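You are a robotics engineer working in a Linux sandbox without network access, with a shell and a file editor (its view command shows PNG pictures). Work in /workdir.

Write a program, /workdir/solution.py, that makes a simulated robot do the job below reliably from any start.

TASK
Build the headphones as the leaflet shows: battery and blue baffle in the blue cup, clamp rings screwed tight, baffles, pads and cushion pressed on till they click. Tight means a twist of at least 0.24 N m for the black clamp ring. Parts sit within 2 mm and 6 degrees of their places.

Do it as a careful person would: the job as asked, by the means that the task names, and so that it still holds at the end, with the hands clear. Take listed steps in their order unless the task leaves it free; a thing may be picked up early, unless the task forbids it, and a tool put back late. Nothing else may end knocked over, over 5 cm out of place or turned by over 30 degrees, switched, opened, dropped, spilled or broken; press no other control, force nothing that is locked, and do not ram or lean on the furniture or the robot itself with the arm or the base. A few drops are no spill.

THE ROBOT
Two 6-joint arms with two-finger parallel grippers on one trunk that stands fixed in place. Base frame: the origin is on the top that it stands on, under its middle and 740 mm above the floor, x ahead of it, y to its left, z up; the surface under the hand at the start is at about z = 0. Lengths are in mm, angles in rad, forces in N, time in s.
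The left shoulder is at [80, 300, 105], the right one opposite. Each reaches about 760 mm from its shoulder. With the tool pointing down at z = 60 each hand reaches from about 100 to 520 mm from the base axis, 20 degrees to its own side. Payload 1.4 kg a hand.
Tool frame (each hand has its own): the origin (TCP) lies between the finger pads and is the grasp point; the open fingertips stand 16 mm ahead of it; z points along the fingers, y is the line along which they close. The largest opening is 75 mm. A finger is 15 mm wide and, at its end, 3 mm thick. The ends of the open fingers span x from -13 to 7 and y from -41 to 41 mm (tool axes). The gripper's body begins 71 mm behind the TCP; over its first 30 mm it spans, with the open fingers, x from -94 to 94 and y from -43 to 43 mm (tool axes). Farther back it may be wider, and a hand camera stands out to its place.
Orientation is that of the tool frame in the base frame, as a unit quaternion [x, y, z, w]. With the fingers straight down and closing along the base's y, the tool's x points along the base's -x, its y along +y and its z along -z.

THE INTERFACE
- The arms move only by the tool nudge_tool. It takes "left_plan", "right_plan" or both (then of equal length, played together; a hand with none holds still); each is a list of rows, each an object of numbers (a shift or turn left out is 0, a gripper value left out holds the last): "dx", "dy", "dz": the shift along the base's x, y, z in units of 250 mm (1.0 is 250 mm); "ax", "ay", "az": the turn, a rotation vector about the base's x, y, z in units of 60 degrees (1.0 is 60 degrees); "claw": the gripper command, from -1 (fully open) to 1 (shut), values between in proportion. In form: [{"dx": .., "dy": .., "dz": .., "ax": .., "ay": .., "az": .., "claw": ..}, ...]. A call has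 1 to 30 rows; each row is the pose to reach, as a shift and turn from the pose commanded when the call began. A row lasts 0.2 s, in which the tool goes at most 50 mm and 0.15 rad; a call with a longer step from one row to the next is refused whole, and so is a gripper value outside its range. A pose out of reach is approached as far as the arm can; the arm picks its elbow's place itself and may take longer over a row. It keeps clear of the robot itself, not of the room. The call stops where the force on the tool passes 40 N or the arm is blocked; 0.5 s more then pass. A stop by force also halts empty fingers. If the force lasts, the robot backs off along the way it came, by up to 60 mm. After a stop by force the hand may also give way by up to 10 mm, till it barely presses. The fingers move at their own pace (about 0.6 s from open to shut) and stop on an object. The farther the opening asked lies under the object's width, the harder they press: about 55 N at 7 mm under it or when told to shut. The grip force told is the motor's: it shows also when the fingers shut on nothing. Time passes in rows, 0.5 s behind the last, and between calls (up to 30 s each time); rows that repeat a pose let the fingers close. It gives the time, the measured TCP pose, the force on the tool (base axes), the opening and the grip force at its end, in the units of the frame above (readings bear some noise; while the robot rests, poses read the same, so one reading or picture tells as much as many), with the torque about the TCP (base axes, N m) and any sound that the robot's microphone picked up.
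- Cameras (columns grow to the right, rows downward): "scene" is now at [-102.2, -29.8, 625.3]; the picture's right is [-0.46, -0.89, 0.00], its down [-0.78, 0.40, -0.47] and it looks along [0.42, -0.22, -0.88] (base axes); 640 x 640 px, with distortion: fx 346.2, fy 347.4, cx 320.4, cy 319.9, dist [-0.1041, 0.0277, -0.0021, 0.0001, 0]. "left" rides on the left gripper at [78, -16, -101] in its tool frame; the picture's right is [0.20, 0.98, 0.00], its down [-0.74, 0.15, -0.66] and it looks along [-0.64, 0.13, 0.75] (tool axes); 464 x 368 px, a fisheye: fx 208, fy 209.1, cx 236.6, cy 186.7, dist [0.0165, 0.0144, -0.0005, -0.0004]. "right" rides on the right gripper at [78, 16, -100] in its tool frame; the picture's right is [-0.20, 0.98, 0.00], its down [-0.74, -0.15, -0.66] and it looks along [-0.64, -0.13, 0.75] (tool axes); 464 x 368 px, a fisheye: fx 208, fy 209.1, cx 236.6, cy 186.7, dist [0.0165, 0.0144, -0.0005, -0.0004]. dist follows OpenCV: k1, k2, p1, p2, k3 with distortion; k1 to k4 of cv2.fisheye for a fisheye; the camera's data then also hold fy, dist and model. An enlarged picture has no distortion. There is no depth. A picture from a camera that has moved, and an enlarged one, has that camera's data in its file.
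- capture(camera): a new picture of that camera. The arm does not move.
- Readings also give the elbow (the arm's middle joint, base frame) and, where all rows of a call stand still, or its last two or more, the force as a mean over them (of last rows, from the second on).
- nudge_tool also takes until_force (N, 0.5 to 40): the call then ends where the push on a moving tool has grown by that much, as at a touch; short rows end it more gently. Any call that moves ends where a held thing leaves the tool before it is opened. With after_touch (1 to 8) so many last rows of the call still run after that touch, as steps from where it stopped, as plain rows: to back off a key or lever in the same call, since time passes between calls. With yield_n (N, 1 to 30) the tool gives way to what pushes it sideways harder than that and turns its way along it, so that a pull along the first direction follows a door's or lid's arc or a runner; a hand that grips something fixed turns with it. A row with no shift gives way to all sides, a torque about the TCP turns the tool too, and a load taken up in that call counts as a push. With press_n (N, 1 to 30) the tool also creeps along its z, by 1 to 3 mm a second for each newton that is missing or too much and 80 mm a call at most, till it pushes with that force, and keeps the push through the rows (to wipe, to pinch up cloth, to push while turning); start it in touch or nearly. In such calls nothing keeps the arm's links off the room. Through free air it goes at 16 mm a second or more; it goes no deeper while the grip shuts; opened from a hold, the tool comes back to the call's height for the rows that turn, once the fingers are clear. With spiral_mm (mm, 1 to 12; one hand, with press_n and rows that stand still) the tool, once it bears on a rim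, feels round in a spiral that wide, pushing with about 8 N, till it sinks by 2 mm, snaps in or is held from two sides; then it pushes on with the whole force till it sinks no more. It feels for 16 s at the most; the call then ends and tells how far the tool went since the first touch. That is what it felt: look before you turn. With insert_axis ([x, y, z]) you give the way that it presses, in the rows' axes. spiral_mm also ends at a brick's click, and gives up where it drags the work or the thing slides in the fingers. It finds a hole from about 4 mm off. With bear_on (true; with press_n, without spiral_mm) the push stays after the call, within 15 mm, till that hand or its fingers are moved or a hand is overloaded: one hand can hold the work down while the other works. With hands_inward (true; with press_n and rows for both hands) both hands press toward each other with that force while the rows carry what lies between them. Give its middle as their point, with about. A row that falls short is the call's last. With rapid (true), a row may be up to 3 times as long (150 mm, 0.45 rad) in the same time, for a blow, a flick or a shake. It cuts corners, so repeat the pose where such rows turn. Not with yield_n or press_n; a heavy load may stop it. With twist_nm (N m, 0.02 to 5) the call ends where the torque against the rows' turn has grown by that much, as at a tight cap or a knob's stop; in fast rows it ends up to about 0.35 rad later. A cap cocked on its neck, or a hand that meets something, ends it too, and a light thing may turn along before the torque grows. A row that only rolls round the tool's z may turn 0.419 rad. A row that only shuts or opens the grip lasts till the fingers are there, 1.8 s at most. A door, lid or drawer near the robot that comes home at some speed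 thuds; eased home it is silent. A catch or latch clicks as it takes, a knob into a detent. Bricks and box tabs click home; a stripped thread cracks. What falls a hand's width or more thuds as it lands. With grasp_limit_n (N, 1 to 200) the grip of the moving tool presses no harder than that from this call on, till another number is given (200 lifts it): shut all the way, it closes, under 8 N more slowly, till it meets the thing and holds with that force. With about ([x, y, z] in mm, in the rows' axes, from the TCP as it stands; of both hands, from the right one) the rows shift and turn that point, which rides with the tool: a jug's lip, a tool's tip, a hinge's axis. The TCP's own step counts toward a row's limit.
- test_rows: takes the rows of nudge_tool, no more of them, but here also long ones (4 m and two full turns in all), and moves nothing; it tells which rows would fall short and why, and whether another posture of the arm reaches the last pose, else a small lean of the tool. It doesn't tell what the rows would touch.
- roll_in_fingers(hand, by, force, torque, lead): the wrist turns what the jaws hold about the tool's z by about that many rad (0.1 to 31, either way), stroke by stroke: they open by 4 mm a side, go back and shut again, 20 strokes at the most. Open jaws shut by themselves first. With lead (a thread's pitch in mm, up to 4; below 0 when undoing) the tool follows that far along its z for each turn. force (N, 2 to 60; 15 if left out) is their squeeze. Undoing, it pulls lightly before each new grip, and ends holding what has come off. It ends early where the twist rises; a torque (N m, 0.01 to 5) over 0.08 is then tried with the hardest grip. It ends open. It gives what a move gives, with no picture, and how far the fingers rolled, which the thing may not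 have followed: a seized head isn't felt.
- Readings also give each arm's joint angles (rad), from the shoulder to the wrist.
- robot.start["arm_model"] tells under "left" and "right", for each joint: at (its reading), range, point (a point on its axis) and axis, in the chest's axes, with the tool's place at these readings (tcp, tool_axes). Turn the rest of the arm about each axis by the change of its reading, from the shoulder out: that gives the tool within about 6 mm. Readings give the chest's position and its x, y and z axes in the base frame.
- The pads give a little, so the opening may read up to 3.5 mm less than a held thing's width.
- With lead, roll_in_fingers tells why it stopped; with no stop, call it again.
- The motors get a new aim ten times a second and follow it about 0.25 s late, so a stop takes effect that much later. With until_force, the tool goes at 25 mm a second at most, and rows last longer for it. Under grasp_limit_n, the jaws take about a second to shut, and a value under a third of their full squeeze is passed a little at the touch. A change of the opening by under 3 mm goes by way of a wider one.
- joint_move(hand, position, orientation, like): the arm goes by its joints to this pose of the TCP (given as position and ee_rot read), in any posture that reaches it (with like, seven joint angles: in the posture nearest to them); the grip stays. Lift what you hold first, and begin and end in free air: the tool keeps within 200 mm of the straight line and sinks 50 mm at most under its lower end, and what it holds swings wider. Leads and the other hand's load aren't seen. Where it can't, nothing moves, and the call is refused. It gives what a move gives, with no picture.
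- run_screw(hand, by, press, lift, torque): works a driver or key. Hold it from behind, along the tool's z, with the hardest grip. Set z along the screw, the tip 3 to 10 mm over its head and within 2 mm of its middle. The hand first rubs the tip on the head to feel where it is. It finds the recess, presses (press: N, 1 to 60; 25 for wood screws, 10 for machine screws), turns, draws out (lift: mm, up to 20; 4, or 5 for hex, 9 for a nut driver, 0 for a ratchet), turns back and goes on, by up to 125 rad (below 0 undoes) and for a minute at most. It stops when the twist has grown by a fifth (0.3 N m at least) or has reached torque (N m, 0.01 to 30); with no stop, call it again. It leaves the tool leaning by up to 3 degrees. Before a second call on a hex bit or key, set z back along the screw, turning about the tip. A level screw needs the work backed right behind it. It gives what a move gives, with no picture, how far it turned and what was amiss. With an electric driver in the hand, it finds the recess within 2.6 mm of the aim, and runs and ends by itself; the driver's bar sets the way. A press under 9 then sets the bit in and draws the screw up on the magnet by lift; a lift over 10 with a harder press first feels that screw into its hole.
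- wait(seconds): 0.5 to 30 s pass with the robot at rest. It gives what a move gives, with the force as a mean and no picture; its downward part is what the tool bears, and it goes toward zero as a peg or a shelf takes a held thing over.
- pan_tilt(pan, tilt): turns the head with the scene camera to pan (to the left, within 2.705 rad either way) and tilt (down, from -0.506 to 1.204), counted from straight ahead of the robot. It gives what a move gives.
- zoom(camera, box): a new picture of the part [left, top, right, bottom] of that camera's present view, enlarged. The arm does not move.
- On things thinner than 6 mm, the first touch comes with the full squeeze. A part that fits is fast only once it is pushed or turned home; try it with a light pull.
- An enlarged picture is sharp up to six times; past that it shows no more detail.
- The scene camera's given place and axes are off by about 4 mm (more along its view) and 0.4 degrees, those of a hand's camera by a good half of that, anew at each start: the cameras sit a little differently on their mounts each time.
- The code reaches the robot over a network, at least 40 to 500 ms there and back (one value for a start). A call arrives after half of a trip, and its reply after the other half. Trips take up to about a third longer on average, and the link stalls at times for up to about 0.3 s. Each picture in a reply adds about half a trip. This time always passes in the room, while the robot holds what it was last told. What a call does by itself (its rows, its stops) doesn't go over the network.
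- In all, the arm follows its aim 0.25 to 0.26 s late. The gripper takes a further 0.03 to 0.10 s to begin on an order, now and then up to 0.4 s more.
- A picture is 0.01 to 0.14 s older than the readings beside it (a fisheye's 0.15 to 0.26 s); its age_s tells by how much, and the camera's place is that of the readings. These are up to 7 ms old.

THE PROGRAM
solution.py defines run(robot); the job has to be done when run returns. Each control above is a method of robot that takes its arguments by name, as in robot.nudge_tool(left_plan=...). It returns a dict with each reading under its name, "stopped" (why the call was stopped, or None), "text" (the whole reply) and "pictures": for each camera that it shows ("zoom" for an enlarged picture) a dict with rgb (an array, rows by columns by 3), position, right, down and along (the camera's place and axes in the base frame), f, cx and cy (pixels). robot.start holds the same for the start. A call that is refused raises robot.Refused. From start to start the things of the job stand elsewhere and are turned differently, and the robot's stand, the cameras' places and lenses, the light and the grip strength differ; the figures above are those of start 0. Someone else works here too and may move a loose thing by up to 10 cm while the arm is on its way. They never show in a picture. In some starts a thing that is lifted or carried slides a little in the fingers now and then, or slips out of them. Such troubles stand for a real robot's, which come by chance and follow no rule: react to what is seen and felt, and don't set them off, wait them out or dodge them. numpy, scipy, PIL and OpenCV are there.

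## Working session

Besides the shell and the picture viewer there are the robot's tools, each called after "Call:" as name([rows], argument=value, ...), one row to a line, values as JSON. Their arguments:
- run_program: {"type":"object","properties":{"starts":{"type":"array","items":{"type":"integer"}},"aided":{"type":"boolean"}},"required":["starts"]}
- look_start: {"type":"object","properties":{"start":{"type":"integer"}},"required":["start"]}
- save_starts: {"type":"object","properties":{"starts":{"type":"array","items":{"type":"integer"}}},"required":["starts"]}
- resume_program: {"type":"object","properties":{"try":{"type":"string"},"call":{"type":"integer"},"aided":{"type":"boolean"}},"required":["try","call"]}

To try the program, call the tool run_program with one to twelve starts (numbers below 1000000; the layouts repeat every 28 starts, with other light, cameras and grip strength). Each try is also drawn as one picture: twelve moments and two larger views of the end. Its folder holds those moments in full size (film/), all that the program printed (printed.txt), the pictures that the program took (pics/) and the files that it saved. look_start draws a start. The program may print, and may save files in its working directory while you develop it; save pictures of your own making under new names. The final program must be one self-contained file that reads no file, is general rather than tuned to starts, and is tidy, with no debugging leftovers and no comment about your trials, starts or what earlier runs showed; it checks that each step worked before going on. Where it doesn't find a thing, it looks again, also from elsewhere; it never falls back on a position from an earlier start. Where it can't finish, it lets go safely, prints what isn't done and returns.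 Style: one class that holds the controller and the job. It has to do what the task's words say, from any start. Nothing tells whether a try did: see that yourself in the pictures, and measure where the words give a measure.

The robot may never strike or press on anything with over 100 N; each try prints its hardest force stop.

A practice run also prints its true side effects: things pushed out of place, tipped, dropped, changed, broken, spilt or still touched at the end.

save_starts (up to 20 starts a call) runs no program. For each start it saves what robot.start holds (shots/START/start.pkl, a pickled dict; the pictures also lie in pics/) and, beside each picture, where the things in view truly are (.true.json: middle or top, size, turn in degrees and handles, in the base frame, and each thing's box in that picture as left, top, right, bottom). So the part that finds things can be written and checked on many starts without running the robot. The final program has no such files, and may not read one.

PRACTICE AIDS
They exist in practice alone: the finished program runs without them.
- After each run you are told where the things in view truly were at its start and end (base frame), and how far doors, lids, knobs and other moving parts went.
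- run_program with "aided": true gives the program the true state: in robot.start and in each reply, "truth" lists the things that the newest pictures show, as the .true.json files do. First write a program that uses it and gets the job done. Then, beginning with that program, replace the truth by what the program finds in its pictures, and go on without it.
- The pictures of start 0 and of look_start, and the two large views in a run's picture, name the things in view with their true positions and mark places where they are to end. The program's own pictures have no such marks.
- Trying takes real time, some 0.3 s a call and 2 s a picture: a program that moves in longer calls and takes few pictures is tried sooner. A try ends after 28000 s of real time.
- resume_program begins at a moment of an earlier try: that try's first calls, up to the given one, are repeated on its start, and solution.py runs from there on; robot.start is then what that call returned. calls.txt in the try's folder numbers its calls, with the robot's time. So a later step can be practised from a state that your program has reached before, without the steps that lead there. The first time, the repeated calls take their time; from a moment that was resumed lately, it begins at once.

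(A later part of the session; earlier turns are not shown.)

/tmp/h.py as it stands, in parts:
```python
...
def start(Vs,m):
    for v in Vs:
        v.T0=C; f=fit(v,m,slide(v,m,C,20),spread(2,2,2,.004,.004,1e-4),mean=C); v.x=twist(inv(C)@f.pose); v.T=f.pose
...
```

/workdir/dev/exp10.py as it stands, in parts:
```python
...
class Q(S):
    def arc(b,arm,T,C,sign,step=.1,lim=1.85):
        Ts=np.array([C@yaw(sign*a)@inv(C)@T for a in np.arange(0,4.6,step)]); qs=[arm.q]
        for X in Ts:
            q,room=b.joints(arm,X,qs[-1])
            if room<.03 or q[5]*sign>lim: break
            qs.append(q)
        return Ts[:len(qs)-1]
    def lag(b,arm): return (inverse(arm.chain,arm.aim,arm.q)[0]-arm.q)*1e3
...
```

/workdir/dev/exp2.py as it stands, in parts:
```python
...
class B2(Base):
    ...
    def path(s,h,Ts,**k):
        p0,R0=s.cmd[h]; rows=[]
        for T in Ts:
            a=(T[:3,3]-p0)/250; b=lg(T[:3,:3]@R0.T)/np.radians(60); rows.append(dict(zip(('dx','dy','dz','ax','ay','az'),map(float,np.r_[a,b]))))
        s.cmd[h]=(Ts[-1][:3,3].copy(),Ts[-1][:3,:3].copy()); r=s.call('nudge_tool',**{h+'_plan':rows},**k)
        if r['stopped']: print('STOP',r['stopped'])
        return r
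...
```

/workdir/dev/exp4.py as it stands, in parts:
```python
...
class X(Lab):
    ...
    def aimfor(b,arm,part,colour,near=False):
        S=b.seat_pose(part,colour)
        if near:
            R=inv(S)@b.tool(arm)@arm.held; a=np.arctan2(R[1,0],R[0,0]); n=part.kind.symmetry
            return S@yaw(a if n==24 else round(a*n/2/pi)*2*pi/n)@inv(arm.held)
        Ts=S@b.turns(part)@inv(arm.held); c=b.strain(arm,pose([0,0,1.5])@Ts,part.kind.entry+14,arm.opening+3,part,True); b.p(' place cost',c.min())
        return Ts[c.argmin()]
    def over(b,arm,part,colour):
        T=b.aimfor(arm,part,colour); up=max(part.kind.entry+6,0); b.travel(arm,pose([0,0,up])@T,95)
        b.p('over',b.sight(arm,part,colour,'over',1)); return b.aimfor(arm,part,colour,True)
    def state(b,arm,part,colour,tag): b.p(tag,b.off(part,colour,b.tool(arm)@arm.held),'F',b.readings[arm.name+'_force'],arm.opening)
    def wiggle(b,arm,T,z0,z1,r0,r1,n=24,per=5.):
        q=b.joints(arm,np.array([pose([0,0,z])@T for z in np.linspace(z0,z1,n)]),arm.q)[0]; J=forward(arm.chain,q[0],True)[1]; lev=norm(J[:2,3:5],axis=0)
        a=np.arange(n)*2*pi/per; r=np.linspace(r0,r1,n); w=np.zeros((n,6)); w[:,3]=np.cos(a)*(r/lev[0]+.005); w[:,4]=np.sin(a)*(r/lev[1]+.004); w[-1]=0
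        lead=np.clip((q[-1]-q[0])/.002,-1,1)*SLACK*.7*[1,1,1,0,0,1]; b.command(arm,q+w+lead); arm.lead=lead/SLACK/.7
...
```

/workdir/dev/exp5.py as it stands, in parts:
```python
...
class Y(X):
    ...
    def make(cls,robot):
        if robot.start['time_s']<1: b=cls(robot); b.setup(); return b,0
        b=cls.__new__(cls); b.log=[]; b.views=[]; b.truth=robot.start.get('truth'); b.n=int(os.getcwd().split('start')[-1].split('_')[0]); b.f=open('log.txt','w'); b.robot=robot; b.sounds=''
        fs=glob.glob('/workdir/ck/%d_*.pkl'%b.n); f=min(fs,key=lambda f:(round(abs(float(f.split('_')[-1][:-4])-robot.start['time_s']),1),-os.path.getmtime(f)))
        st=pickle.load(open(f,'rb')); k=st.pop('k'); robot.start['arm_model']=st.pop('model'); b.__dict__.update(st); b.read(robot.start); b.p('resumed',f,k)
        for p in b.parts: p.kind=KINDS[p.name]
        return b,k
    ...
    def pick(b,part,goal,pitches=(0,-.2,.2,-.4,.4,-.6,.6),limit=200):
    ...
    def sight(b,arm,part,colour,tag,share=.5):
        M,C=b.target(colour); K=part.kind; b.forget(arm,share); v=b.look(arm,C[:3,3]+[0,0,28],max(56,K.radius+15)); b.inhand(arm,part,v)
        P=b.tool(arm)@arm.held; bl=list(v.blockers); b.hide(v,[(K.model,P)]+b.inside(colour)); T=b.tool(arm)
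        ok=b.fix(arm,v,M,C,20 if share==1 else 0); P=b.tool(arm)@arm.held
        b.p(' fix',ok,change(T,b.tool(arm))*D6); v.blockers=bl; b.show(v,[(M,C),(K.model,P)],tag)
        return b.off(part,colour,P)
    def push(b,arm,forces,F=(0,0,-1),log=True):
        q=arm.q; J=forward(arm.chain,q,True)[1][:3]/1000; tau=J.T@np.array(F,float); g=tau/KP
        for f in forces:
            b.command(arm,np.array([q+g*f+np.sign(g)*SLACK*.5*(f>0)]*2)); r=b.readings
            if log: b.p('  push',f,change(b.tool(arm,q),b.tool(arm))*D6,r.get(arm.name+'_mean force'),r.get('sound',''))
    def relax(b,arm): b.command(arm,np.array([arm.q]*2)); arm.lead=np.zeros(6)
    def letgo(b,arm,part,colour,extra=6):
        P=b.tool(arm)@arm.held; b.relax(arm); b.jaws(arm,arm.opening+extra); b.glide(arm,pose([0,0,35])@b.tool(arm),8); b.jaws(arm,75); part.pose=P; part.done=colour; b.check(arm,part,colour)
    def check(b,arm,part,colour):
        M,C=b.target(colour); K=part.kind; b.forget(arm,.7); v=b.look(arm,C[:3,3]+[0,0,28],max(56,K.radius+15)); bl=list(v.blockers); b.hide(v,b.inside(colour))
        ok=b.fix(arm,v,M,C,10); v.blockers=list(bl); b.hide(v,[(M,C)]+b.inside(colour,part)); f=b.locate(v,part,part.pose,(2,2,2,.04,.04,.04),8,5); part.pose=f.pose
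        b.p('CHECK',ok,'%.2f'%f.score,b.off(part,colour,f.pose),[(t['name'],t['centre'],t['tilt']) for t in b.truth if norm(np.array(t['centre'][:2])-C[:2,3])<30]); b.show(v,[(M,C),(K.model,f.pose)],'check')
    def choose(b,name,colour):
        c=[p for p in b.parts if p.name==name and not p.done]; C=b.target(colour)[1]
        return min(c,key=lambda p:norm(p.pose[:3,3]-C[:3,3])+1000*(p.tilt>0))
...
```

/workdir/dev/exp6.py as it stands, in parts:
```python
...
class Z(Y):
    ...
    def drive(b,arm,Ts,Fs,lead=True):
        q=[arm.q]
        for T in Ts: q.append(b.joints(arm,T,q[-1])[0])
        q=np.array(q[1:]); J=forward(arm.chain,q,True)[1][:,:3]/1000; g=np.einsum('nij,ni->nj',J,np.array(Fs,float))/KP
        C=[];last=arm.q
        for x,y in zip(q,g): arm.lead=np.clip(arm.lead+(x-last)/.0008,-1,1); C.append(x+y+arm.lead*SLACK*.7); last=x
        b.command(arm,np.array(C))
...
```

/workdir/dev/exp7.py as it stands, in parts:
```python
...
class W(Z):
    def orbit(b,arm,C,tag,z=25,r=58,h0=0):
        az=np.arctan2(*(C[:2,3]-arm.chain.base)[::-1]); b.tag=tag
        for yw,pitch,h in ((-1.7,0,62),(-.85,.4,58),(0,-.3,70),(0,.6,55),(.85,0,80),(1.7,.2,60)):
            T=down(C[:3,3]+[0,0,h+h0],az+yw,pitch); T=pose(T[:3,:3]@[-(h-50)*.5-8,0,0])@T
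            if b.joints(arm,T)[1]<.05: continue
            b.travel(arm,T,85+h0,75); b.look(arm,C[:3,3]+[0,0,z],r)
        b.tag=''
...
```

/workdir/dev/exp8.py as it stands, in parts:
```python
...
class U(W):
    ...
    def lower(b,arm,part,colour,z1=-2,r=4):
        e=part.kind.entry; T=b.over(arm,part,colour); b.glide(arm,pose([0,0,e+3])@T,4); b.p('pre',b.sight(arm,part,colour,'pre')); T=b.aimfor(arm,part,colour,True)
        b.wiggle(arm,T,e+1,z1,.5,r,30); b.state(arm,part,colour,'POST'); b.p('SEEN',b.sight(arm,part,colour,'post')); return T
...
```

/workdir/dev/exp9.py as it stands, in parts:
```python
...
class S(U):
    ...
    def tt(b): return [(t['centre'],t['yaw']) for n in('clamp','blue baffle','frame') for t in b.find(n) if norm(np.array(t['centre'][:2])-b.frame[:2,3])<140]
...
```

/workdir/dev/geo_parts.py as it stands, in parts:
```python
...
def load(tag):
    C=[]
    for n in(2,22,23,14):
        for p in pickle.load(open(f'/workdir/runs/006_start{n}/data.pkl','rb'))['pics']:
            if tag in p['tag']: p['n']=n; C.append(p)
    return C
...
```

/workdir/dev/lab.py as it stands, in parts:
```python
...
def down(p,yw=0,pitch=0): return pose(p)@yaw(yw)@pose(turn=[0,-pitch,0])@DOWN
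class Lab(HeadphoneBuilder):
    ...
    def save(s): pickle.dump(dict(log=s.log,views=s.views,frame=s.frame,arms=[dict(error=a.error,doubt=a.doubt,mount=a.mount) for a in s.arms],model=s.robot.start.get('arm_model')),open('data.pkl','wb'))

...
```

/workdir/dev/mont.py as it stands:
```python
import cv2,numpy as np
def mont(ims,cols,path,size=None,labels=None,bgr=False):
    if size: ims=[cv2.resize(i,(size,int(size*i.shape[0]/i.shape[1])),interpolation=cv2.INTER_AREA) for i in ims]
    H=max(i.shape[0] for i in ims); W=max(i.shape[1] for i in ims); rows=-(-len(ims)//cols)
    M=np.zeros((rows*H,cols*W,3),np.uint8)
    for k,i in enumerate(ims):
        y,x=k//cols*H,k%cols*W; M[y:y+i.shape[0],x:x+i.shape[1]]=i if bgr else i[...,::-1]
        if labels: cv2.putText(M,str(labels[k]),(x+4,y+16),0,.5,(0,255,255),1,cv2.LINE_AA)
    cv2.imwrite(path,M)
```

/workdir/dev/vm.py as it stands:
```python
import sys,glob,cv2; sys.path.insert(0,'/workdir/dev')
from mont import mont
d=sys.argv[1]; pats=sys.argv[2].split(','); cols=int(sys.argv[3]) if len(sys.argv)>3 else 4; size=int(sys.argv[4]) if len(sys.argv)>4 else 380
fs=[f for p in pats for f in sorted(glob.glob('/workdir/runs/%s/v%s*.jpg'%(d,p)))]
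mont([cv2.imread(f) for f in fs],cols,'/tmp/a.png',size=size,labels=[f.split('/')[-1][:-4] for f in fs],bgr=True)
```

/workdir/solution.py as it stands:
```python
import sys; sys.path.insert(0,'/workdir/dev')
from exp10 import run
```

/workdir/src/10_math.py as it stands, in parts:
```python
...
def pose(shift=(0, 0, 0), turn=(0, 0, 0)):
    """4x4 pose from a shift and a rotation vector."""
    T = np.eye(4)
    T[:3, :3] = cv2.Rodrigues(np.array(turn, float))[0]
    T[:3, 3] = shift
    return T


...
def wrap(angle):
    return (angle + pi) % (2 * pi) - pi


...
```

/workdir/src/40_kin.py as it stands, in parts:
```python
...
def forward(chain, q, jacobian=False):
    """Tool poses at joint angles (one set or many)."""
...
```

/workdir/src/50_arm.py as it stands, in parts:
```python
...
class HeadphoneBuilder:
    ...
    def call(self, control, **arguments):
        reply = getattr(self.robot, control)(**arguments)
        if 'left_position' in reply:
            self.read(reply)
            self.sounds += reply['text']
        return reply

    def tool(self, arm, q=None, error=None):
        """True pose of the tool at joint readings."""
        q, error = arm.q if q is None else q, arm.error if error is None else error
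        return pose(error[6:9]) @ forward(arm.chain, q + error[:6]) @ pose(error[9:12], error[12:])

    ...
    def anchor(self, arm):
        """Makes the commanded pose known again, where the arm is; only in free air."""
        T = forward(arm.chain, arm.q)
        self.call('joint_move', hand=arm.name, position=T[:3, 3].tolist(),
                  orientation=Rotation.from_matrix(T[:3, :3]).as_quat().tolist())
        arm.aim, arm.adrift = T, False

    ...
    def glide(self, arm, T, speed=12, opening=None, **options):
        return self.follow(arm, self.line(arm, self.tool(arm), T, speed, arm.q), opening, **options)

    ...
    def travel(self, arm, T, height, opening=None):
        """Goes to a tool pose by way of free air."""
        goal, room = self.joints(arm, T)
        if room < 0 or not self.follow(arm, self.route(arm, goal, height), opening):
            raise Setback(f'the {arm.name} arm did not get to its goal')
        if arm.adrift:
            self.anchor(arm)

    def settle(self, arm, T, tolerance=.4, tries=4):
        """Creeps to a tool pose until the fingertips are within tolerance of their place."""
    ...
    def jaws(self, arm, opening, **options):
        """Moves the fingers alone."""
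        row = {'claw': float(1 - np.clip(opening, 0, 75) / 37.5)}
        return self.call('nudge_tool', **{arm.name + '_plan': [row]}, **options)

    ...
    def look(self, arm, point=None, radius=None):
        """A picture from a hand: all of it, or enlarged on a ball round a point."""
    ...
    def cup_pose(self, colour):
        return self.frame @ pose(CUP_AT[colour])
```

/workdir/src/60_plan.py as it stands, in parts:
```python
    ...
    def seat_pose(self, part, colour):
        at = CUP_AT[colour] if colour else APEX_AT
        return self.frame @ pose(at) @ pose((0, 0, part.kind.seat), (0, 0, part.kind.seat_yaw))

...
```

```bash
cd /workdir; cat > dev/exp11.py <<'E'
from exp10 import *
def run(robot):
    b,k0=Q.make(robot)
    try:
        arm=b.arms[0]; C=b.cup_pose('blue'); b.relax(arm); b.jaws(arm,66); T=b.tool(arm); T=down(C[:3,3]+[0,0,27.2+5+16],np.arctan2(-T[1,0],-T[0,0]))@pose([-.5,0,0]); Ts=b.arc(arm,T,C,1,.14); b.drive(arm,Ts,np.zeros((len(Ts),3)))
        T=Ts[-1]; b.settle(arm,T,1,2); b.jaws(arm,0,grasp_limit_n=200); b.look(arm,C[:3,3]+[0,0,28],56); b.p('regrip',arm.opening,b.readings['left_finger_force'],b.tt())
        T=b.tool(arm); Ts=b.arc(arm,T,C,-1,.03); k=0
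        for f in (5,10,15,20,25,30):
            F=np.array([0,0,-f]); b.drive(arm,[Ts[k]]*2,[F]*2)
            for j in range(4):
                b.drive(arm,Ts[k+1:k+4],[F]*3); k+=3; L=b.lag(arm); r=b.readings
                if j%2: b.look(arm,C[:3,3]+[0,0,28],56)
                b.p(f,'%.2f'%(k*.03),'z %.1f'%b.tool(arm)[2,3],r['left_torque'],r['left_force'],L.round(0),[(x[0][2],x[1]) for x in b.tt()] if j%2 else '')
                if L[5]<-75: raise Exception('tight')
    except Exception: b.p(traceback.format_exc()[-100:])
    finally: b.relax(arm); b.jaws(arm,66); b.look(arm,C[:3,3]+[0,0,28],56); b.p(b.tt()); b.ck(8); b.save()
E
sed -i 's/exp10/exp11/' solution.py
```

```text
(no output)
```

Call:
resume_program(try="020_start20", call=244, aided=true)

```text
start 20: the program ran to its end; ended at 363 s after 51 calls; force stops 0; side effects: none; picture: runs/021_start20/film.png
truly, at the start (base frame, mm): pouch battery middle [228.0, 115.0, 17.0], turned -86.0 degrees; radio module middle [111.0, -11.0, 5.0], turned 155.0 degrees; felt disc middle [232.0, 191.0, 16.0], turned -90.0 degrees; gold driver middle [144.0, 96.0, 8.0], turned 135.0 degrees; steel grille middle [308.0, 253.0, 19.0], turned -90.0 degrees; felt disc middle [360.0, -450.0, 11.0], turned 141.0 degrees; steel grille middle [308.0, -323.0, 19.0], turned -90.0 degrees; blue baffle middle [318.0, 153.0, 18.0], turned -90.0 degrees; black clamp ring middle [248.0, 342.0, 20.0], turned -85.0 degrees; brown ear pad middle [434.0, 155.0, 27.0], turned -90.0 degrees; red baffle middle [318.0, -223.0, 18.0], turned -90.0 degrees; black clamp ring middle [388.0, -367.0, 20.0], turned -115.0 degrees; brown ear pad middle [425.0, -239.0, 27.0], turned 0.0 degrees; headband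 cushion middle [472.0, -372.0, 28.0], turned 118.0 degrees; headphone frame middle [358.0, -35.0, 28.0], turned -90.0 degrees; grey work board middle [350.0, -35.0, 16.0], turned -90.0 degrees
truly, at the end (base frame, mm): radio module middle [111.0, -11.0, 5.0], turned 155.0 degrees; gold driver middle [292.0, 32.0, 43.0], turned -14.0 degrees; steel grille middle [291.0, 32.0, 49.0], turned 116.0 degrees; felt disc middle [360.0, -450.0, 11.0], turned 141.0 degrees; gold driver middle [159.0, -394.0, 8.0], turned -68.0 degrees; steel grille middle [308.0, -323.0, 19.0], turned -90.0 degrees; blue baffle middle [292.0, 32.0, 40.0], turned 116.0 degrees; black clamp ring middle [292.0, 32.0, 47.0], turned 108.0 degrees; brown ear pad middle [434.0, 155.0, 27.0], turned -90.0 degrees; red baffle middle [318.0, -223.0, 18.0], turned -90.0 degrees; black clamp ring middle [388.0, -367.0, 20.0], turned -115.0 degrees; brown ear pad middle [425.0, -239.0, 27.0], turned 0.0 degrees; headband cushion middle [472.0, -372.0, 28.0], turned 118.0 degrees; headphone frame middle [359.0, -37.0, 28.0], turned -92.0 degrees; grey work board middle [350.0, -35.0, 16.0], turned -90.0 degrees; headphone leaflet middle [630.0, -26.0, 133.0], turned -90.0 degrees
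```

```bash
cd /workdir; dev/lg 021
```

```text
[0 310] resumed /workdir/ck/20_311.1.pkl 7
[6 319] regrip 52.5 57.2 [([288, 31, 47], -131), ([288, 31, 40], -136), ([357, -36, 28], -91)]
[8 322] 5 0.09 z 60.7 [0.06, 0.05, 0.21] [-2.3, 1.1, 4] [1 26 6 7 13 -21.] 
[10 323] 5 0.18 z 60.6 [-0.02, 0.14, 0.23] [-2.2, 2.5, 2.7] [2 24 8 3 7 -32.] [(47, -140), (40, -143), (28, -92)]
[11 325] 5 0.27 z 60.6 [0.24, 0.15, 0.2] [-2.1, 2.2, 3] [5 28 4 6 9 -32.] 
[13 326] 5 0.36 z 60.6 [0.08, -0.01, 0.24] [-0.4, 1.1, 2.7] [5 26 6 2 8 -27.] [(47, -150), (40, -152), (28, -92)]
[15 328] 10 0.45 z 59.9 [0, -0.05, 0.26] [-2.4, 2.8, 7] [6 43 18 -4 26 -30.] 
[17 330] 10 0.54 z 59.7 [-0.23, -0.27, 0.28] [-3.7, 3.1, 6.3] [8 41 19 -10 27 -34.] [(47, -160), (40, -160), (28, -92)]
[18 331] 10 0.63 z 59.8 [-0.15, -0.13, 0.25] [-2.8, 3.6, 6.5] [10 41 19 -14 28 -34.] 
[20 332] 10 0.72 z 59.7 [0.15, 0.01, 0.23] [-1, 3.2, 7.4] [11 42 17 -15 29 -28.] [(47, -170), (40, -169), (28, -92)]
[22 335] 15 0.81 z 59.4 [-0.08, -0.03, 0.24] [-1.9, 3.9, 11.3] [11 59 30 -30 42 -30.] 
[24 336] 15 0.90 z 59.4 [-0.08, -0.05, 0.21] [-2, 4.1, 10.8] [11 58 31 -35 38 -28.] [(47, 179), (40, -178), (28, -92)]
[25 338] 15 0.99 z 59.4 [-0.17, 0.02, 0.27] [-1.7, 4.5, 10.7] [14 55 34 -44 39 -34.] 
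[27 339] 15 1.08 z 59.4 [0.07, 0.08, 0.2] [-2.4, 3.3, 11.6] [14 56 32 -45 35 -27.] [(47, 169), (40, 173), (28, -92)]
[29 342] 20 1.17 z 58.8 [-0.03, 0.07, 0.23] [-1.8, 3.8, 15.5] [13 73 44 -65 39 -32.] 
[31 343] 20 1.26 z 59.0 [0.17, -0.01, 0.29] [0, 0.4, 17.4] [14 73 44 -68 35 -24.] [(47, 159), (40, 164), (28, -92)]
[32 344] 20 1.35 z 59.0 [-0.08, 0.12, 0.27] [0.9, 2.9, 16.7] [12 73 44 -72 26 -30.] 
[34 346] 20 1.44 z 59.0 [-0.01, 0.11, 0.28] [0.4, 2.1, 18.5] [12 74 43 -73 20 -26.] [(46, 149), (40, 154), (28, -92)]
[36 348] 25 1.53 z 58.5 [0.16, -0.01, 0.24] [0.2, 1.1, 21.2] [14 89 57 -98 22 -27.] 
[38 349] 25 1.62 z 58.7 [-0.03, 0.05, 0.22] [-1.2, 2.5, 20.2] [13 91 55 -98 10 -30.] [(46, 139), (40, 145), (28, -92)]
[39 351] 25 1.71 z 58.7 [0.03, -0.06, 0.25] [-1.3, 3.7, 20.3] [14 90 57 -101 5 -24.] 
[41 352] 25 1.80 z 58.8 [-0.02, -0.04, 0.24] [-1.1, 3.4, 20] [13 88 52 -100 -5 -27.] [(46, 128), (40, 136), (28, -92)]
[43 355] 30 1.89 z 58.5 [-0.12, -0.17, 0.23] [-1.3, 3.1, 21.6] [13 96 65 -117 -13 -25.] 
[45 356] 30 1.98 z 57.7 [0, 0.06, 0.24] [3, 0.5, 25.6] [13 99 71 -109 -24 -24.] [(46, 118), (40, 126), (28, -92)]
[46 358] 30 2.07 z 57.9 [0.3, -0.03, 0.28] [2, -2.1, 25.1] [14 99 73 -111 -32 -20.] 
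[48 359] 30 2.16 z 58.3 [-0.05, -0.01, 0.2] [1.5, 1.1, 25.4] [13 99 75 -110 -42 -25.] [(46, 108), (40, 116), (28, -92)]
[51 363] [([292, 32, 47], 108), ([292, 32, 40], 116), ([359, -37, 28], -92)]
[51 363] CK 8
```

```bash
cd /workdir; tail -2 runs/021_start20/calls.txt | cut -c1-100; cat > dev/exp12.py <<'E'
from exp10 import *
class R(Q):
    def regrip(b,arm,C,limit=200):
        b.relax(arm); b.jaws(arm,66); b.anchor(arm); T=b.tool(arm); T=down(C[:3,3]+[0,0,27.2+5+16],np.arctan2(-T[1,0],-T[0,0]))@pose([-.5,0,0]); Ts=b.arc(arm,T,C,1,.14)
        if len(Ts)>1: b.drive(arm,Ts,np.zeros((len(Ts),3))); T=Ts[-1]
        b.settle(arm,T,1,2); b.jaws(arm,0,grasp_limit_n=limit); b.p('regrip',arm.opening,b.yaws(arm,C))
    def yaws(b,arm,C):
        b.look(arm,C[:3,3]+[0,0,28],56); y=[x[1] for x in b.tt()]; return y,'rel',round(np.degrees(wrap(np.radians(y[0]-y[1]))))
    def spin(b,arm,total,step,**o):
        q=arm.q[5]; n=int(round(abs(total)/step)); rows=[{'az':np.sign(total)*(k+1)*step/(pi/3)} for k in range(n)]
        r=b.call('nudge_tool',**{arm.name+'_plan':rows},**o); arm.aim=pose(arm.aim[:3,3])@yaw(np.sign(total)*n*step)@pose(-arm.aim[:3,3])@arm.aim
        if r['stopped']: arm.aim=forward(arm.chain,arm.q)
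        return 'dq6 %.2f'%(arm.q[5]-q),r['left_torque'][2],b.lag(arm)[5].round()
def run(robot):
    b,k0=R.make(robot)
    try:
        arm=b.arms[0]; C=b.cup_pose('blue'); C=pose([3,1,0])@C
        b.regrip(arm,C)
        for tw in (.1,.15,.2,.25,.3):
            b.relax(arm); b.p('tw',tw,b.spin(arm,-.4,.04,twist_nm=tw),b.yaws(arm,C))
        b.relax(arm); b.p('back',b.spin(arm,.4,.04),b.yaws(arm,C))
        b.regrip(arm,C); b.p('slow',b.spin(arm,-1,.05),b.yaws(arm,C)); b.p('mid',b.spin(arm,-1,.14),b.yaws(arm,C)); b.p('fast',b.spin(arm,-1.2,.4),b.yaws(arm,C))
        b.call('wait',seconds=15); b.p('wait',b.lag(arm),b.yaws(arm,C))
        b.relax(arm); b.jaws(arm,66); b.p('air',b.spin(arm,1,.1),b.spin(arm,-.4,.04),b.spin(arm,-.4,.04))
    except Exception: b.p(traceback.format_exc()[-600:])
    finally: b.ck(8); b.save()
E
sed -i 's/exp11/exp12/' solution.py
```

```text
294 362.6 s nudge_tool
295 362.7 s zoom
```

Call:
resume_program(try="021_start20", call=295, aided=true)

```text
start 20: the program ran to its end; ended at 428 s after 45 calls; force stops 0; side effects: none; picture: runs/022_start20/film.png
truly, at the start (base frame, mm): pouch battery middle [228.0, 115.0, 17.0], turned -86.0 degrees; radio module middle [111.0, -11.0, 5.0], turned 155.0 degrees; felt disc middle [232.0, 191.0, 16.0], turned -90.0 degrees; gold driver middle [144.0, 96.0, 8.0], turned 135.0 degrees; steel grille middle [308.0, 253.0, 19.0], turned -90.0 degrees; felt disc middle [360.0, -450.0, 11.0], turned 141.0 degrees; steel grille middle [308.0, -323.0, 19.0], turned -90.0 degrees; blue baffle middle [318.0, 153.0, 18.0], turned -90.0 degrees; black clamp ring middle [248.0, 342.0, 20.0], turned -85.0 degrees; brown ear pad middle [434.0, 155.0, 27.0], turned -90.0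 degrees; red baffle middle [318.0, -223.0, 18.0], turned -90.0 degrees; black clamp ring middle [388.0, -367.0, 20.0], turned -115.0 degrees; brown ear pad middle [425.0, -239.0, 27.0], turned 0.0 degrees; headband cushion middle [472.0, -372.0, 28.0], turned 118.0 degrees; headphone frame middle [358.0, -35.0, 28.0], turned -90.0 degrees; grey work board middle [350.0, -35.0, 16.0], turned -90.0 degrees
truly, at the end (base frame, mm): radio module middle [111.0, -11.0, 5.0], turned 155.0 degrees; gold driver middle [291.0, 32.0, 45.0], turned -133.0 degrees; steel grille middle [292.0, 33.0, 51.0], turned -4.0 degrees; felt disc middle [360.0, -450.0, 11.0], turned 141.0 degrees; gold driver middle [159.0, -394.0, 8.0], turned -68.0 degrees; steel grille middle [308.0, -323.0, 19.0], turned -90.0 degrees; blue baffle middle [291.0, 32.0, 42.0], turned 1.0 degrees; black clamp ring middle [291.0, 32.0, 49.0], turned -47.0 degrees; brown ear pad middle [434.0, 155.0, 27.0], turned -90.0 degrees; red baffle middle [318.0, -223.0, 18.0], turned -90.0 degrees; black clamp ring middle [388.0, -367.0, 20.0], turned -116.0 degrees; brown ear pad middle [425.0, -239.0, 27.0], turned 0.0 degrees; headband cushion middle [472.0, -372.0, 28.0], turned 118.0 degrees; headphone frame middle [296.0, -65.0, 34.0], turned -133.0 degrees; grey work board middle [350.0, -35.0, 16.0], turned -90.0 degrees; headphone leaflet middle [630.0, -26.0, 133.0], turned -90.0 degrees
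```

```bash
cd /workdir; dev/lg 022 xxx 400
```

```text
[0 361] resumed /workdir/ck/20_362.6.pkl 8
[7 371] regrip 52.6 ([108, 116, -92], 'rel', -8)
[9 373] ! nudge_tool stopped in row 3 (left hand): the torque grew by the amount asked; the commanded pose is now the measured one {}
[10 373] tw 0.1 ('dq6 -0.00', 0.03, np.float64(0)) ([108, 116, -91], 'rel', -8)
[12 376] ! nudge_tool stopped in row 3 (left hand): the torque grew by the amount asked; the commanded pose is now the measured one {}
[13 376] tw 0.15 ('dq6 -0.02', 0, np.float64(0)) ([107, 115, -91], 'rel', -8)
[15 378] ! nudge_tool stopped in row 3 (left hand): the torque grew by the amount asked; the commanded pose is now the measured one {}
[16 378] tw 0.2 ('dq6 -0.02', -0.04, np.float64(0)) ([105, 114, -91], 'rel', -9)
[18 380] ! nudge_tool stopped in row 3 (left hand): the torque grew by the amount asked; the commanded pose is now the measured one {}
[19 380] tw 0.25 ('dq6 -0.03', -0.06, np.float64(0)) ([103, 112, -91], 'rel', -9)
[21 383] ! nudge_tool stopped in row 4 (left hand): the torque grew by the amount asked; the commanded pose is now the measured one {}
[22 383] tw 0.3 ('dq6 -0.04', -0.01, np.float64(0)) ([101, 110, -91], 'rel', -9)
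[25 387] back ('dq6 0.37', -0.38, np.float64(50)) ([121, 126, -88], 'rel', -5)
[32 394] regrip 52.5 ([120, 125, -89], 'rel', -5)
[34 398] slow ('dq6 -0.93', 0.47, np.float64(-71)) ([67, 88, -93], 'rel', -21)
[36 401] mid ('dq6 -0.83', 1.11, np.float64(-129)) ([17, 64, -94], 'rel', -47)
[37 402] ! nudge_tool None {'heard': 'pop'}
[38 402] fast ('dq6 -1.19', 0.16, np.float64(-28)) ([-46, 1, -133], 'rel', -47)
[39 418] ! wait None {'heard': 'snap'}
[40 418] wait [1.58 1.39 15.8 -16.03 5.03 -18.66] ([-47, 1, -133], 'rel', -48)
[45 428] air ('dq6 0.90', -0.05, np.float64(4)) ('dq6 -0.35', 0.06, np.float64(-5)) ('dq6 -0.36', 0.06, np.float64(-9))
[45 428] CK 8
```

```bash
cd /workdir
cat > /tmp/l.py <<'E'
import pickle,numpy as np
for n in range(28):
    T=pickle.load(open(f'/workdir/shots/{n}/start.pkl','rb')).get('truth')
    if T is None:
        import json,glob
        T={}
        for f in glob.glob(f'/workdir/shots/{n}/**/*.true.json',recursive=True):
            d=json.load(open(f)); d=d if isinstance(d,list) else d.get('things',d)
            for t in d: T[(t['name'],tuple(t['centre']))]=t
        T=list(T.values())
    F=[t for t in T if 'frame' in t['name']][0]['centre']
    s=''
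    for t in T:
        if 'cushion' in t['name'] or (t.get('tilt',0)>0 and 'leaflet' not in t['name']): s+=' | %s %s y%d t%d'%(t['name'].split()[-1][:6],[int(t['centre'][0]-F[0]),int(t['centre'][1]-F[1]),int(t['centre'][2])],t['yaw'],t['tilt'])
    print(n,[int(x) for x in F[:2]],len(T),s)
E
python3 /tmp/l.py
```

```text
0 [358, -235] 16  | driver [-180, 307, 13] y-75 t40 | driver [-179, -367, 13] y138 t43 | baffle [-172, -38, 17] y89 t17 | cushio [-54, -386, 28] y-147 t0Traceback (most recent call last):
  File "/tmp/l.py", line 11, in <module>
    F=[t for t in T if 'frame' in t['name']][0]['centre']
      ~~~~~~~~~~~~~~~~~~~~~~~~~~~~~~~~~~~~~~^^^
IndexError: list index out of range
```

```bash
cd /workdir; cat > dev/truths.py <<'E'
import pickle,numpy as np,json,glob
def truths(n):
    T={}
    for f in glob.glob(f'/workdir/shots/{n}/**/*.true.json',recursive=True):
        d=json.load(open(f)); d=d if isinstance(d,list) else d.get('things',d)
        for t in d: T[(t['name'],tuple(t['centre']))]=t
    T=list(T.values()); B=[t for t in T if 'board' in t['name']]; F=[t for t in T if 'frame' in t['name']]; b=[t for t in T if 'battery' in t['name']]
    F=np.array(F[0]['centre'][:2]) if F else np.array(B[0]['centre'][:2])+[8,0] if B else np.array(b[0]['centre'][:2])+[130,-150]
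    return F,T
E
cat > /tmp/l.py <<'E'
import sys; sys.path.insert(0,'/workdir/dev')
from truths import *
for n in range(28):
    F,T=truths(n); s=''
    for t in T:
        if 'cushion' in t['name'] or (t.get('tilt',0)>0 and 'leaflet' not in t['name']): s+='|%s %d,%d,%d y%d t%d'%(t['name'].split()[-1][:4],int(t['centre'][0]-F[0]),int(t['centre'][1]-F[1]),int(t['centre'][2]),t['yaw'],t['tilt'])
    print(n,*[int(x) for x in F[:2]],len(T),s)
E
python3 /tmp/l.py
```

```text
0 358 -235 16 |driv -180,307,13 y-75 t40|driv -179,-367,13 y138 t43|baff -172,-38,17 y89 t17|cush -54,-386,28 y-147 t0
1 308 65 16 |disc -182,2,11 y17 t21|cush 84,-318,28 y30 t0
2 358 65 16 |baff -187,-26,14 y-140 t12|ring 179,-269,14 y-144 t13|pad 123,-413,23 y-147 t10|cush -26,-419,20 y-128 t91
3 358 -135 16 |ring 159,-368,17 y119 t23|cush 24,-405,27 y-90 t16
4 358 65 16 |baff -189,47,13 y61 t12|cush 137,-321,28 y-92 t0
5 308 215 16 |driv -179,-5,13 y119 t41|cush 184,-309,17 y149 t90
6 358 15 16 |modu -182,-69,11 y-64 t22|ring -49,-403,19 y-153 t27|cush 101,-383,28 y39 t0
7 358 -35 16 |disc -170,-382,15 y141 t35|ring -176,54,17 y37 t22|ring -179,-167,16 y146 t20|cush 92,-395,28 y57 t0
8 358 -35 16 |disc 11,-414,11 y-161 t21|cush 116,-318,28 y-90 t0
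9 358 165 16 |disc -180,49,12 y-78 t22|driv -179,-303,13 y-166 t41|cush 110,-377,28 y88 t0
10 358 165 16 |disc -110,-405,14 y-160 t30|baff 23,-414,14 y-95 t13|ring -190,-322,14 y112 t15|cush 131,-416,16 y-180 t0
11 358 -235 16 |disc -177,-87,12 y-71 t25|ring -176,283,17 y-93 t22|pad 7,-413,24 y-1 t12|cush 182,-364,17 y9 t89
12 358 65 16 |driv -185,114,10 y-79 t10|disc -123,-406,13 y-72 t28|baff -85,405,16 y-53 t16|cush 195,-277,16 y98 t0
13 358 65 16 |ring -184,-196,15 y45 t17|cush 83,-359,28 y-100 t0
14 358 65 16 |modu -170,-167,16 y-36 t36|disc -148,-402,15 y13 t35|cush 17,-417,21 y124 t90
15 358 -35 16 |driv -98,-413,12 y58 t30|ring -188,95,15 y-179 t15|pad 197,-290,21 y-110 t8|cush 137,-395,28 y-158 t0
16 358 165 16 |ring -1,-418,15 y-174 t16|cush 181,-390,15 y93 t90
17 308 -285 16 |pad -26,-413,24 y-57 t12|cush 172,-268,20 y13 t85
18 358 -235 16 |disc -180,6,12 y-105 t22|cush 141,-363,28 y94 t0
19 358 -235 16 |cush 102,-310,28 y52 t0
20 358 -35 16 |disc 2,-415,11 y141 t20|cush 114,-337,28 y118 t0
21 358 -135 16 |driv -184,201,10 y75 t10|driv -185,-383,10 y-67 t10|cush -29,-419,20 y96 t92
22 358 65 16 |modu -181,136,11 y-80 t26|driv -182,317,11 y135 t19|baff -202,8,12 y3 t9|cush 10,-391,28 y-40 t0
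23 358 -35 16 |modu -183,-139,11 y-29 t20|cush 124,-385,28 y144 t0
24 358 65 16 |baff -182,-13,14 y178 t13|pad 9,-411,25 y143 t13|cush -132,-387,28 y-66 t0
25 358 165 16 |disc 20,-418,10 y-71 t18|cush 211,-288,16 y11 t0
26 358 165 16 |ring -178,377,16 y-36 t20|ring -193,-214,14 y169 t14|cush 156,-410,17 y-128 t97
27 358 165 16 |cush 155,-409,18 y35 t9
```

```bash
cd /workdir; cat > dev/exp13.py <<'E'
from exp12 import *
def run(robot):
    b,k0=R.make(robot)
    try:
        arm=b.arms[0]; b.frame=pose([1,-2,0])@b.frame@yaw(-.033); C=b.cup_pose('blue'); b.glide(arm,pose([0,0,40])@b.tool(arm),8); b.anchor(arm)
        for p in b.parts:
            if p.name=='ring' and p.pose[1,3]>0: p.pose=b.seat_pose(p,'blue'); p.done='blue'
        b.orbit(arm,C,'ring',h0=5)
        part=b.choose('pad','blue'); arm,o=b.pick(part,b.seat_pose(part,'blue')); T=b.over(arm,part,'blue'); b.glide(arm,pose([0,0,10])@T,4); b.p('pre',b.sight(arm,part,'blue','pre')); T=b.aimfor(arm,part,'blue',True)
        b.wiggle(arm,T,8,-1,.5,3,30); b.state(arm,part,'blue','POST'); b.p('SEEN',b.sight(arm,part,'blue','post'),b.tr('pad')); b.letgo(arm,part,'blue',8)
        az=np.arctan2(*(C[:2,3]-arm.chain.base)[::-1]); T=down(C[:3,3]+[0,0,57+16],az); b.travel(arm,pose([0,0,10])@T,100,75); b.glide(arm,pose([0,0,-3])@T,3); b.push(arm,[4,8,12,16,20,25,12,0]); b.glide(arm,pose([0,0,25])@T,8); b.check(arm,part,'blue'); b.ck(9)
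        b.orbit(arm,C,'pad',40,66,25)
        part=b.choose('cushion',None); arm,o=b.pick(part,b.seat_pose(part,None)); b.ck(10); T=b.over(arm,part,None); b.p('pre',b.sight(arm,part,None,'pre')); T=b.aimfor(arm,part,None,True)
        b.glide(arm,pose([-2,0,29])@T,3); b.glide(arm,pose([-2,0,22])@T,2); b.glide(arm,pose([1.5,0,21])@T,1); b.state(arm,part,None,'HOOK'); b.p('SEEN',b.sight(arm,part,None,'hook'))
        b.wiggle(arm,T,21,12,.5,2,20); b.state(arm,part,None,'MID'); b.glide(arm,pose([0,0,-2])@T,2); b.state(arm,part,None,'POST'); b.p('SEEN',b.sight(arm,part,None,'post'),b.tr('cushion'))
        b.push(arm,[4,8,12,16,20,10,0]); b.p('SEEN',b.sight(arm,part,None,'pressed'),b.tr('cushion')); b.letgo(arm,part,None,8); b.orbit(arm,b.frame@pose(APEX_AT),'cushion',15,70,5)
        part=b.choose('module','red'); arm,o=b.pick(part,b.seat_pose(part,'red')); b.lower(arm,part,'red',-1.5,3); b.letgo(arm,part,'red',3); b.orbit(arm,b.cup_pose('red'),'module',10)
    except Exception: b.p(traceback.format_exc()[-600:])
    finally: b.ck(11); b.save()
E
sed -i 's/exp12/exp13/' solution.py
```

```text
(no output)
```

Call:
resume_program(try="021_start20", call=295, aided=true)

```text
start 20: the program ran to its end; ended at 570 s after 126 calls; force stops 0; side effects: none; picture: runs/023_start20/film.png
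truly, at the start (base frame, mm): pouch battery middle [228.0, 115.0, 17.0], turned -86.0 degrees; radio module middle [111.0, -11.0, 5.0], turned 155.0 degrees; felt disc middle [232.0, 191.0, 16.0], turned -90.0 degrees; gold driver middle [144.0, 96.0, 8.0], turned 135.0 degrees; steel grille middle [308.0, 253.0, 19.0], turned -90.0 degrees; felt disc middle [360.0, -450.0, 11.0], turned 141.0 degrees; steel grille middle [308.0, -323.0, 19.0], turned -90.0 degrees; blue baffle middle [318.0, 153.0, 18.0], turned -90.0 degrees; black clamp ring middle [248.0, 342.0, 20.0], turned -85.0 degrees; brown ear pad middle [434.0, 155.0, 27.0], turned -90.0 degrees; red baffle middle [318.0, -223.0, 18.0], turned -90.0 degrees; black clamp ring middle [388.0, -367.0, 20.0], turned -115.0 degrees; brown ear pad middle [425.0, -239.0, 27.0], turned 0.0 degrees; headband cushion middle [472.0, -372.0, 28.0], turned 118.0 degrees; headphone frame middle [358.0, -35.0, 28.0], turned -90.0 degrees; grey work board middle [350.0, -35.0, 16.0], turned -90.0 degrees
truly, at the end (base frame, mm): radio module middle [289.0, -101.0, 21.0], turned 87.0 degrees; gold driver middle [292.0, 32.0, 43.0], turned -15.0 degrees; steel grille middle [291.0, 32.0, 49.0], turned 115.0 degrees; felt disc middle [360.0, -450.0, 11.0], turned 141.0 degrees; gold driver middle [159.0, -394.0, 8.0], turned -68.0 degrees; steel grille middle [308.0, -323.0, 19.0], turned -90.0 degrees; blue baffle middle [292.0, 32.0, 40.0], turned 116.0 degrees; black clamp ring middle [292.0, 32.0, 47.0], turned 108.0 degrees; brown ear pad middle [292.0, 32.0, 53.0], turned -119.0 degrees; red baffle middle [318.0, -223.0, 18.0], turned -90.0 degrees; black clamp ring middle [388.0, -367.0, 20.0], turned -115.0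 degrees; brown ear pad middle [425.0, -239.0, 27.0], turned 0.0 degrees; headband cushion middle [463.0, -41.0, 28.0], turned -92.0 degrees; headphone frame middle [359.0, -37.0, 28.0], turned -92.0 degrees; grey work board middle [350.0, -35.0, 16.0], turned -90.0 degrees; headphone leaflet middle [630.0, -26.0, 133.0], turned -90.0 degrees
```

```bash
cd /workdir; dev/lg 023 'place cost' 230; ls runs/023_start20/*.jpg | xargs -n1 basename | tr '\n' ' '
```

```text
[0 361] resumed /workdir/ck/20_362.6.pkl 8
[14 386] see pad left 0.99 0.85 pitch 0.00 [1.29 3.53 -3.49 0.41 -0.26 0 ]
[17 390] at [0.69 -0.08 -0.5 -0.01 0.02 -0.01] grip 18.5 56.7
[19 392] held 0.80 [-0.25 1.35 0.32 -0.07 -0.32 -0 ]
[21 395] held 0.70 [0.01 0.01 0.08 0.24 0.02 -0 ]
[21 395] fix True [0 -0.76 -0.13 0 0.01 0.02]
[21 395] over [-1.87 0.11 23.28 0.08 0.65 -0 ]
[23 397] held 0.76 [-0.01 -0.08 0.09 -0.08 0.14 -0 ]
[23 397] fix False [0 0 0 0 0 -0.]
[23 397] pre [-1.7 0.51 9.32 -0.08 0.26 0 ]
[24 404] ! nudge_tool None {'heard': 'snap'}
[24 404] POST [0.38 0.21 -0.52 -0.07 0 0 ] F [3.5, -3.2, 4.2] 18.5
[25 404] held 0.74 [0.19 -0.16 0 -0.12 -0.2 -0 ]
[25 404] fix False [0 0 0 0 0 0.]
[25 404] SEEN [0.37 0.39 -0.5 -0.07 0 0 ] [([292, 32, 53], 0, -119, {'foot_top_z': [38, 67]})]
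[30 410] CHECK False 0.80 [0.84 1.37 -0.26 0.07 0.13 -0 ] [('gold driver', [291, 32, 43], 0), ('steel grille', [291, 32, 49], 0), ('blue baffle', [292, 32, 40], 0), ('black clamp ring', [292, 32, 47], 0), ('brown ear pad', [292, 3
[33 416] push 4 [0.2 0.1 -0.3 -0.02 0.02 0.06] None 
[34 417] push 8 [-0.3 -0.3 -0.7 0.03 0.05 0.08] None 
[35 418] push 12 [-0.5 -0.5 -1.09 -0.02 0.15 0.08] None 
[36 419] push 16 [-0.31 -0.39 -1.5 0.03 0.18 0.11] None 
[37 420] push 20 [-0.61 -0.59 -2 0.06 0.11 0.03] None 
[38 421] push 25 [-0.51 -0.39 -2.39 -0.08 0.09 0.21] None 
[39 422] push 12 [-0.1 -0.1 -1.3 -0.05 -0.04 0.11] None 
[40 423] push 0 [0 0.09 0.3 -0.14 -0.08 0.16] None 
[42 425] CHECK False 0.79 [0.94 0.52 -0.08 0.06 0.01 -0 ] [('gold driver', [291, 32, 43], 0), ('steel grille', [291, 32, 49], 0), ('blue baffle', [292, 32, 40], 0), ('black clamp ring', [292, 32, 47], 0), ('brown ear pad', [292, 3
[42 425] CK 9
[60 463] cal True [0.18 -0.11 -0.04 -0.13 1.26 1.14 -1.57 0.32 -1.28 0.03 0.27 -0.39 0.02 -0.08 0 ]
[62 468] see cushion right 2.71 0.76 pitch 0.20 [-1.92 -5.21 -2.36 -0.53 0.51 0.52]
[66 474] at [0.22 -0.65 0.36 0.05 0.09 -0.11] grip 19.5 57.4
[68 475] held 0.61 [0.96 -1.36 0.07 -0.35 1.39 -2.24]
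[68 475] CK 10
[71 484] held 0.61 [0.08 -0.28 -0.3 -0.38 0.37 -0.58]
[71 484] fix False [0 0 0 -0 0 0.]
[71 484] over [-1.06 -0.27 28.13 -0.47 0.69 0.06]
[72 484] held 0.61 [-0.09 -0.21 -0.22 -0.27 0.6 -0.45]
[72 484] fix False [0 0 0 -0 0 0.]
[72 484] pre [-1.06 -0.27 28.13 -0.47 0.69 0.06]
[75 489] HOOK [-0.72 -1.65 21.7 -0.21 0.12 -0.13] F [-5.4, -2.6, -2.1] 19.6
[76 489] held 0.66 [-0.11 -0.43 -0.01 -0.49 0.42 -0.41]
[76 489] fix False [0 0 0 0 0 -0.]
[76 489] SEEN [-0.72 -1.65 21.7 -0.21 0.12 -0.13]
[77 494] MID [0.07 0.67 15.19 0.49 -0.25 0.01] F [-2.5, -0.9, -1.2] 19.6
[78 497] ! nudge_tool None {'heard': 'snap'}
[78 497] POST [-0.05 1.11 0.06 -0.02 -0.49 -0.08] F [4.4, 3.1, 4.3] 19.7
[79 497] held 0.61 [-0.84 -0.18 0.6 -0.48 -0.25 0.94]
[79 497] fix False [0 0 0 0 0 -0.]
[79 497] SEEN [-0.05 1.11 0.06 -0.02 -0.49 -0.08] [([463, -41, 28], 0, -92, {'foot_top_z': [12, 43]})]
[80 498] push 4 [-0.3 0.1 -0.5 -0.12 0.12 0.03] None 
[81 499] push 8 [-0.69 0.6 -1 -0.17 0.18 0.11] None 
[82 500] push 12 [-1.09 0.4 -1.7 -0.27 0.41 0.22] None 
[83 501] push 16 [-0.99 0 -2.2 -0.27 0.47 0.06] None 
[84 502] push 20 [-1.29 0.3 -2.9 -0.23 0.37 0.11] None 
[85 504] push 10 [-0.89 0.3 -1.2 -0.11 0.15 0.1 ] None 
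[86 505] push 0 [0.3 -0.5 0 0.17 -0.28 0.05] None 
[87 505] held 0.61 [-0.82 -0.37 0.53 -0.97 -0.07 0.76]
[87 505] fix False [0 0 0 0 -0 -0.]
[87 505] SEEN [0.39 0.72 0.17 0.15 -0.77 -0.04] [([463, -41, 28], 0, -92, {'foot_top_z': [12, 43]})]
[92 512] CHECK True 0.72 [-0.73 0.56 -1.05 0.02 -0.67 0.87] [('headband cushion', [463, -41, 28], 0)]
[98 526] see module right 1.42 0.82 pitch 0.20 [-2.28 4.9 3.07 0.36 -0.03 0.81]
[103 532] at [-0.8 -0.37 0.05 -0.01 -0.02 0.02] grip 22.8 57.1
[105 533] held 0.72 [0.21 0.62 3.11 -0.39 -1.29 0.47]
[107 538] held 0.76 [-0.08 -1.5 -1.19 -0.54 -0.53 -0.4 ]
[107 538] fix True [-0.55 -0.94 -0.03 0.05 -0.08 -0.11]
[107 538] over [1.01 -0.83 8.25 -0.01 0.03 -0.38]
[109 540] held 0.87 [-0.02 -1.77 -1.37 -0.32 -0.23 0.07]
[109 540] fix True [0.62 -0.81 -0.09 -0.01 -0.05 -0.1 ]
[109 540] pre [0.94 -0.51 5.01 -0.29 0.24 -0.04]
[110 546] POST [0.36 -0.49 4.32 -0.07 -0.01 0.24] F [-0.2, -0.2, 6.9] 22.7
[111 546] held 0.84 [-0.03 -1.82 -1.42 -0.54 -0.44 -0.18]
[111 546] fix True [0.53 -0.69 0.41 0.06 -0.06 -0.15]
[111 546] SEEN [0.59 -0.15 4.79 -0.18 0.03 0.09]
[116 552] CHECK True 0.85 [0.21 1.83 2.15 0.31 -7.32 -0.55] [('radio module', [289, -101, 21], 7)]
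[126 570] CK 11
v014_see.jpg v019_held.jpg v021_over.jpg v023_pre.jpg v025_post.jpg v030_check.jpg v042_check.jpg v062_see.jpg v068_held.jpg v071_over.jpg v072_pre.jpg v076_hook.jpg v079_post.jpg v087_pressed.jpg v092_check.jpg v098_see.jpg v105_held.jpg v107_over.jpg v109_pre.jpg v111_post.jpg v116_check.jpg 
```

```bash
cd /workdir; python3 dev/vm.py 023_start20 021,023,042,068,071,092,098,105,116 3 440
```

```text
(no output)
```

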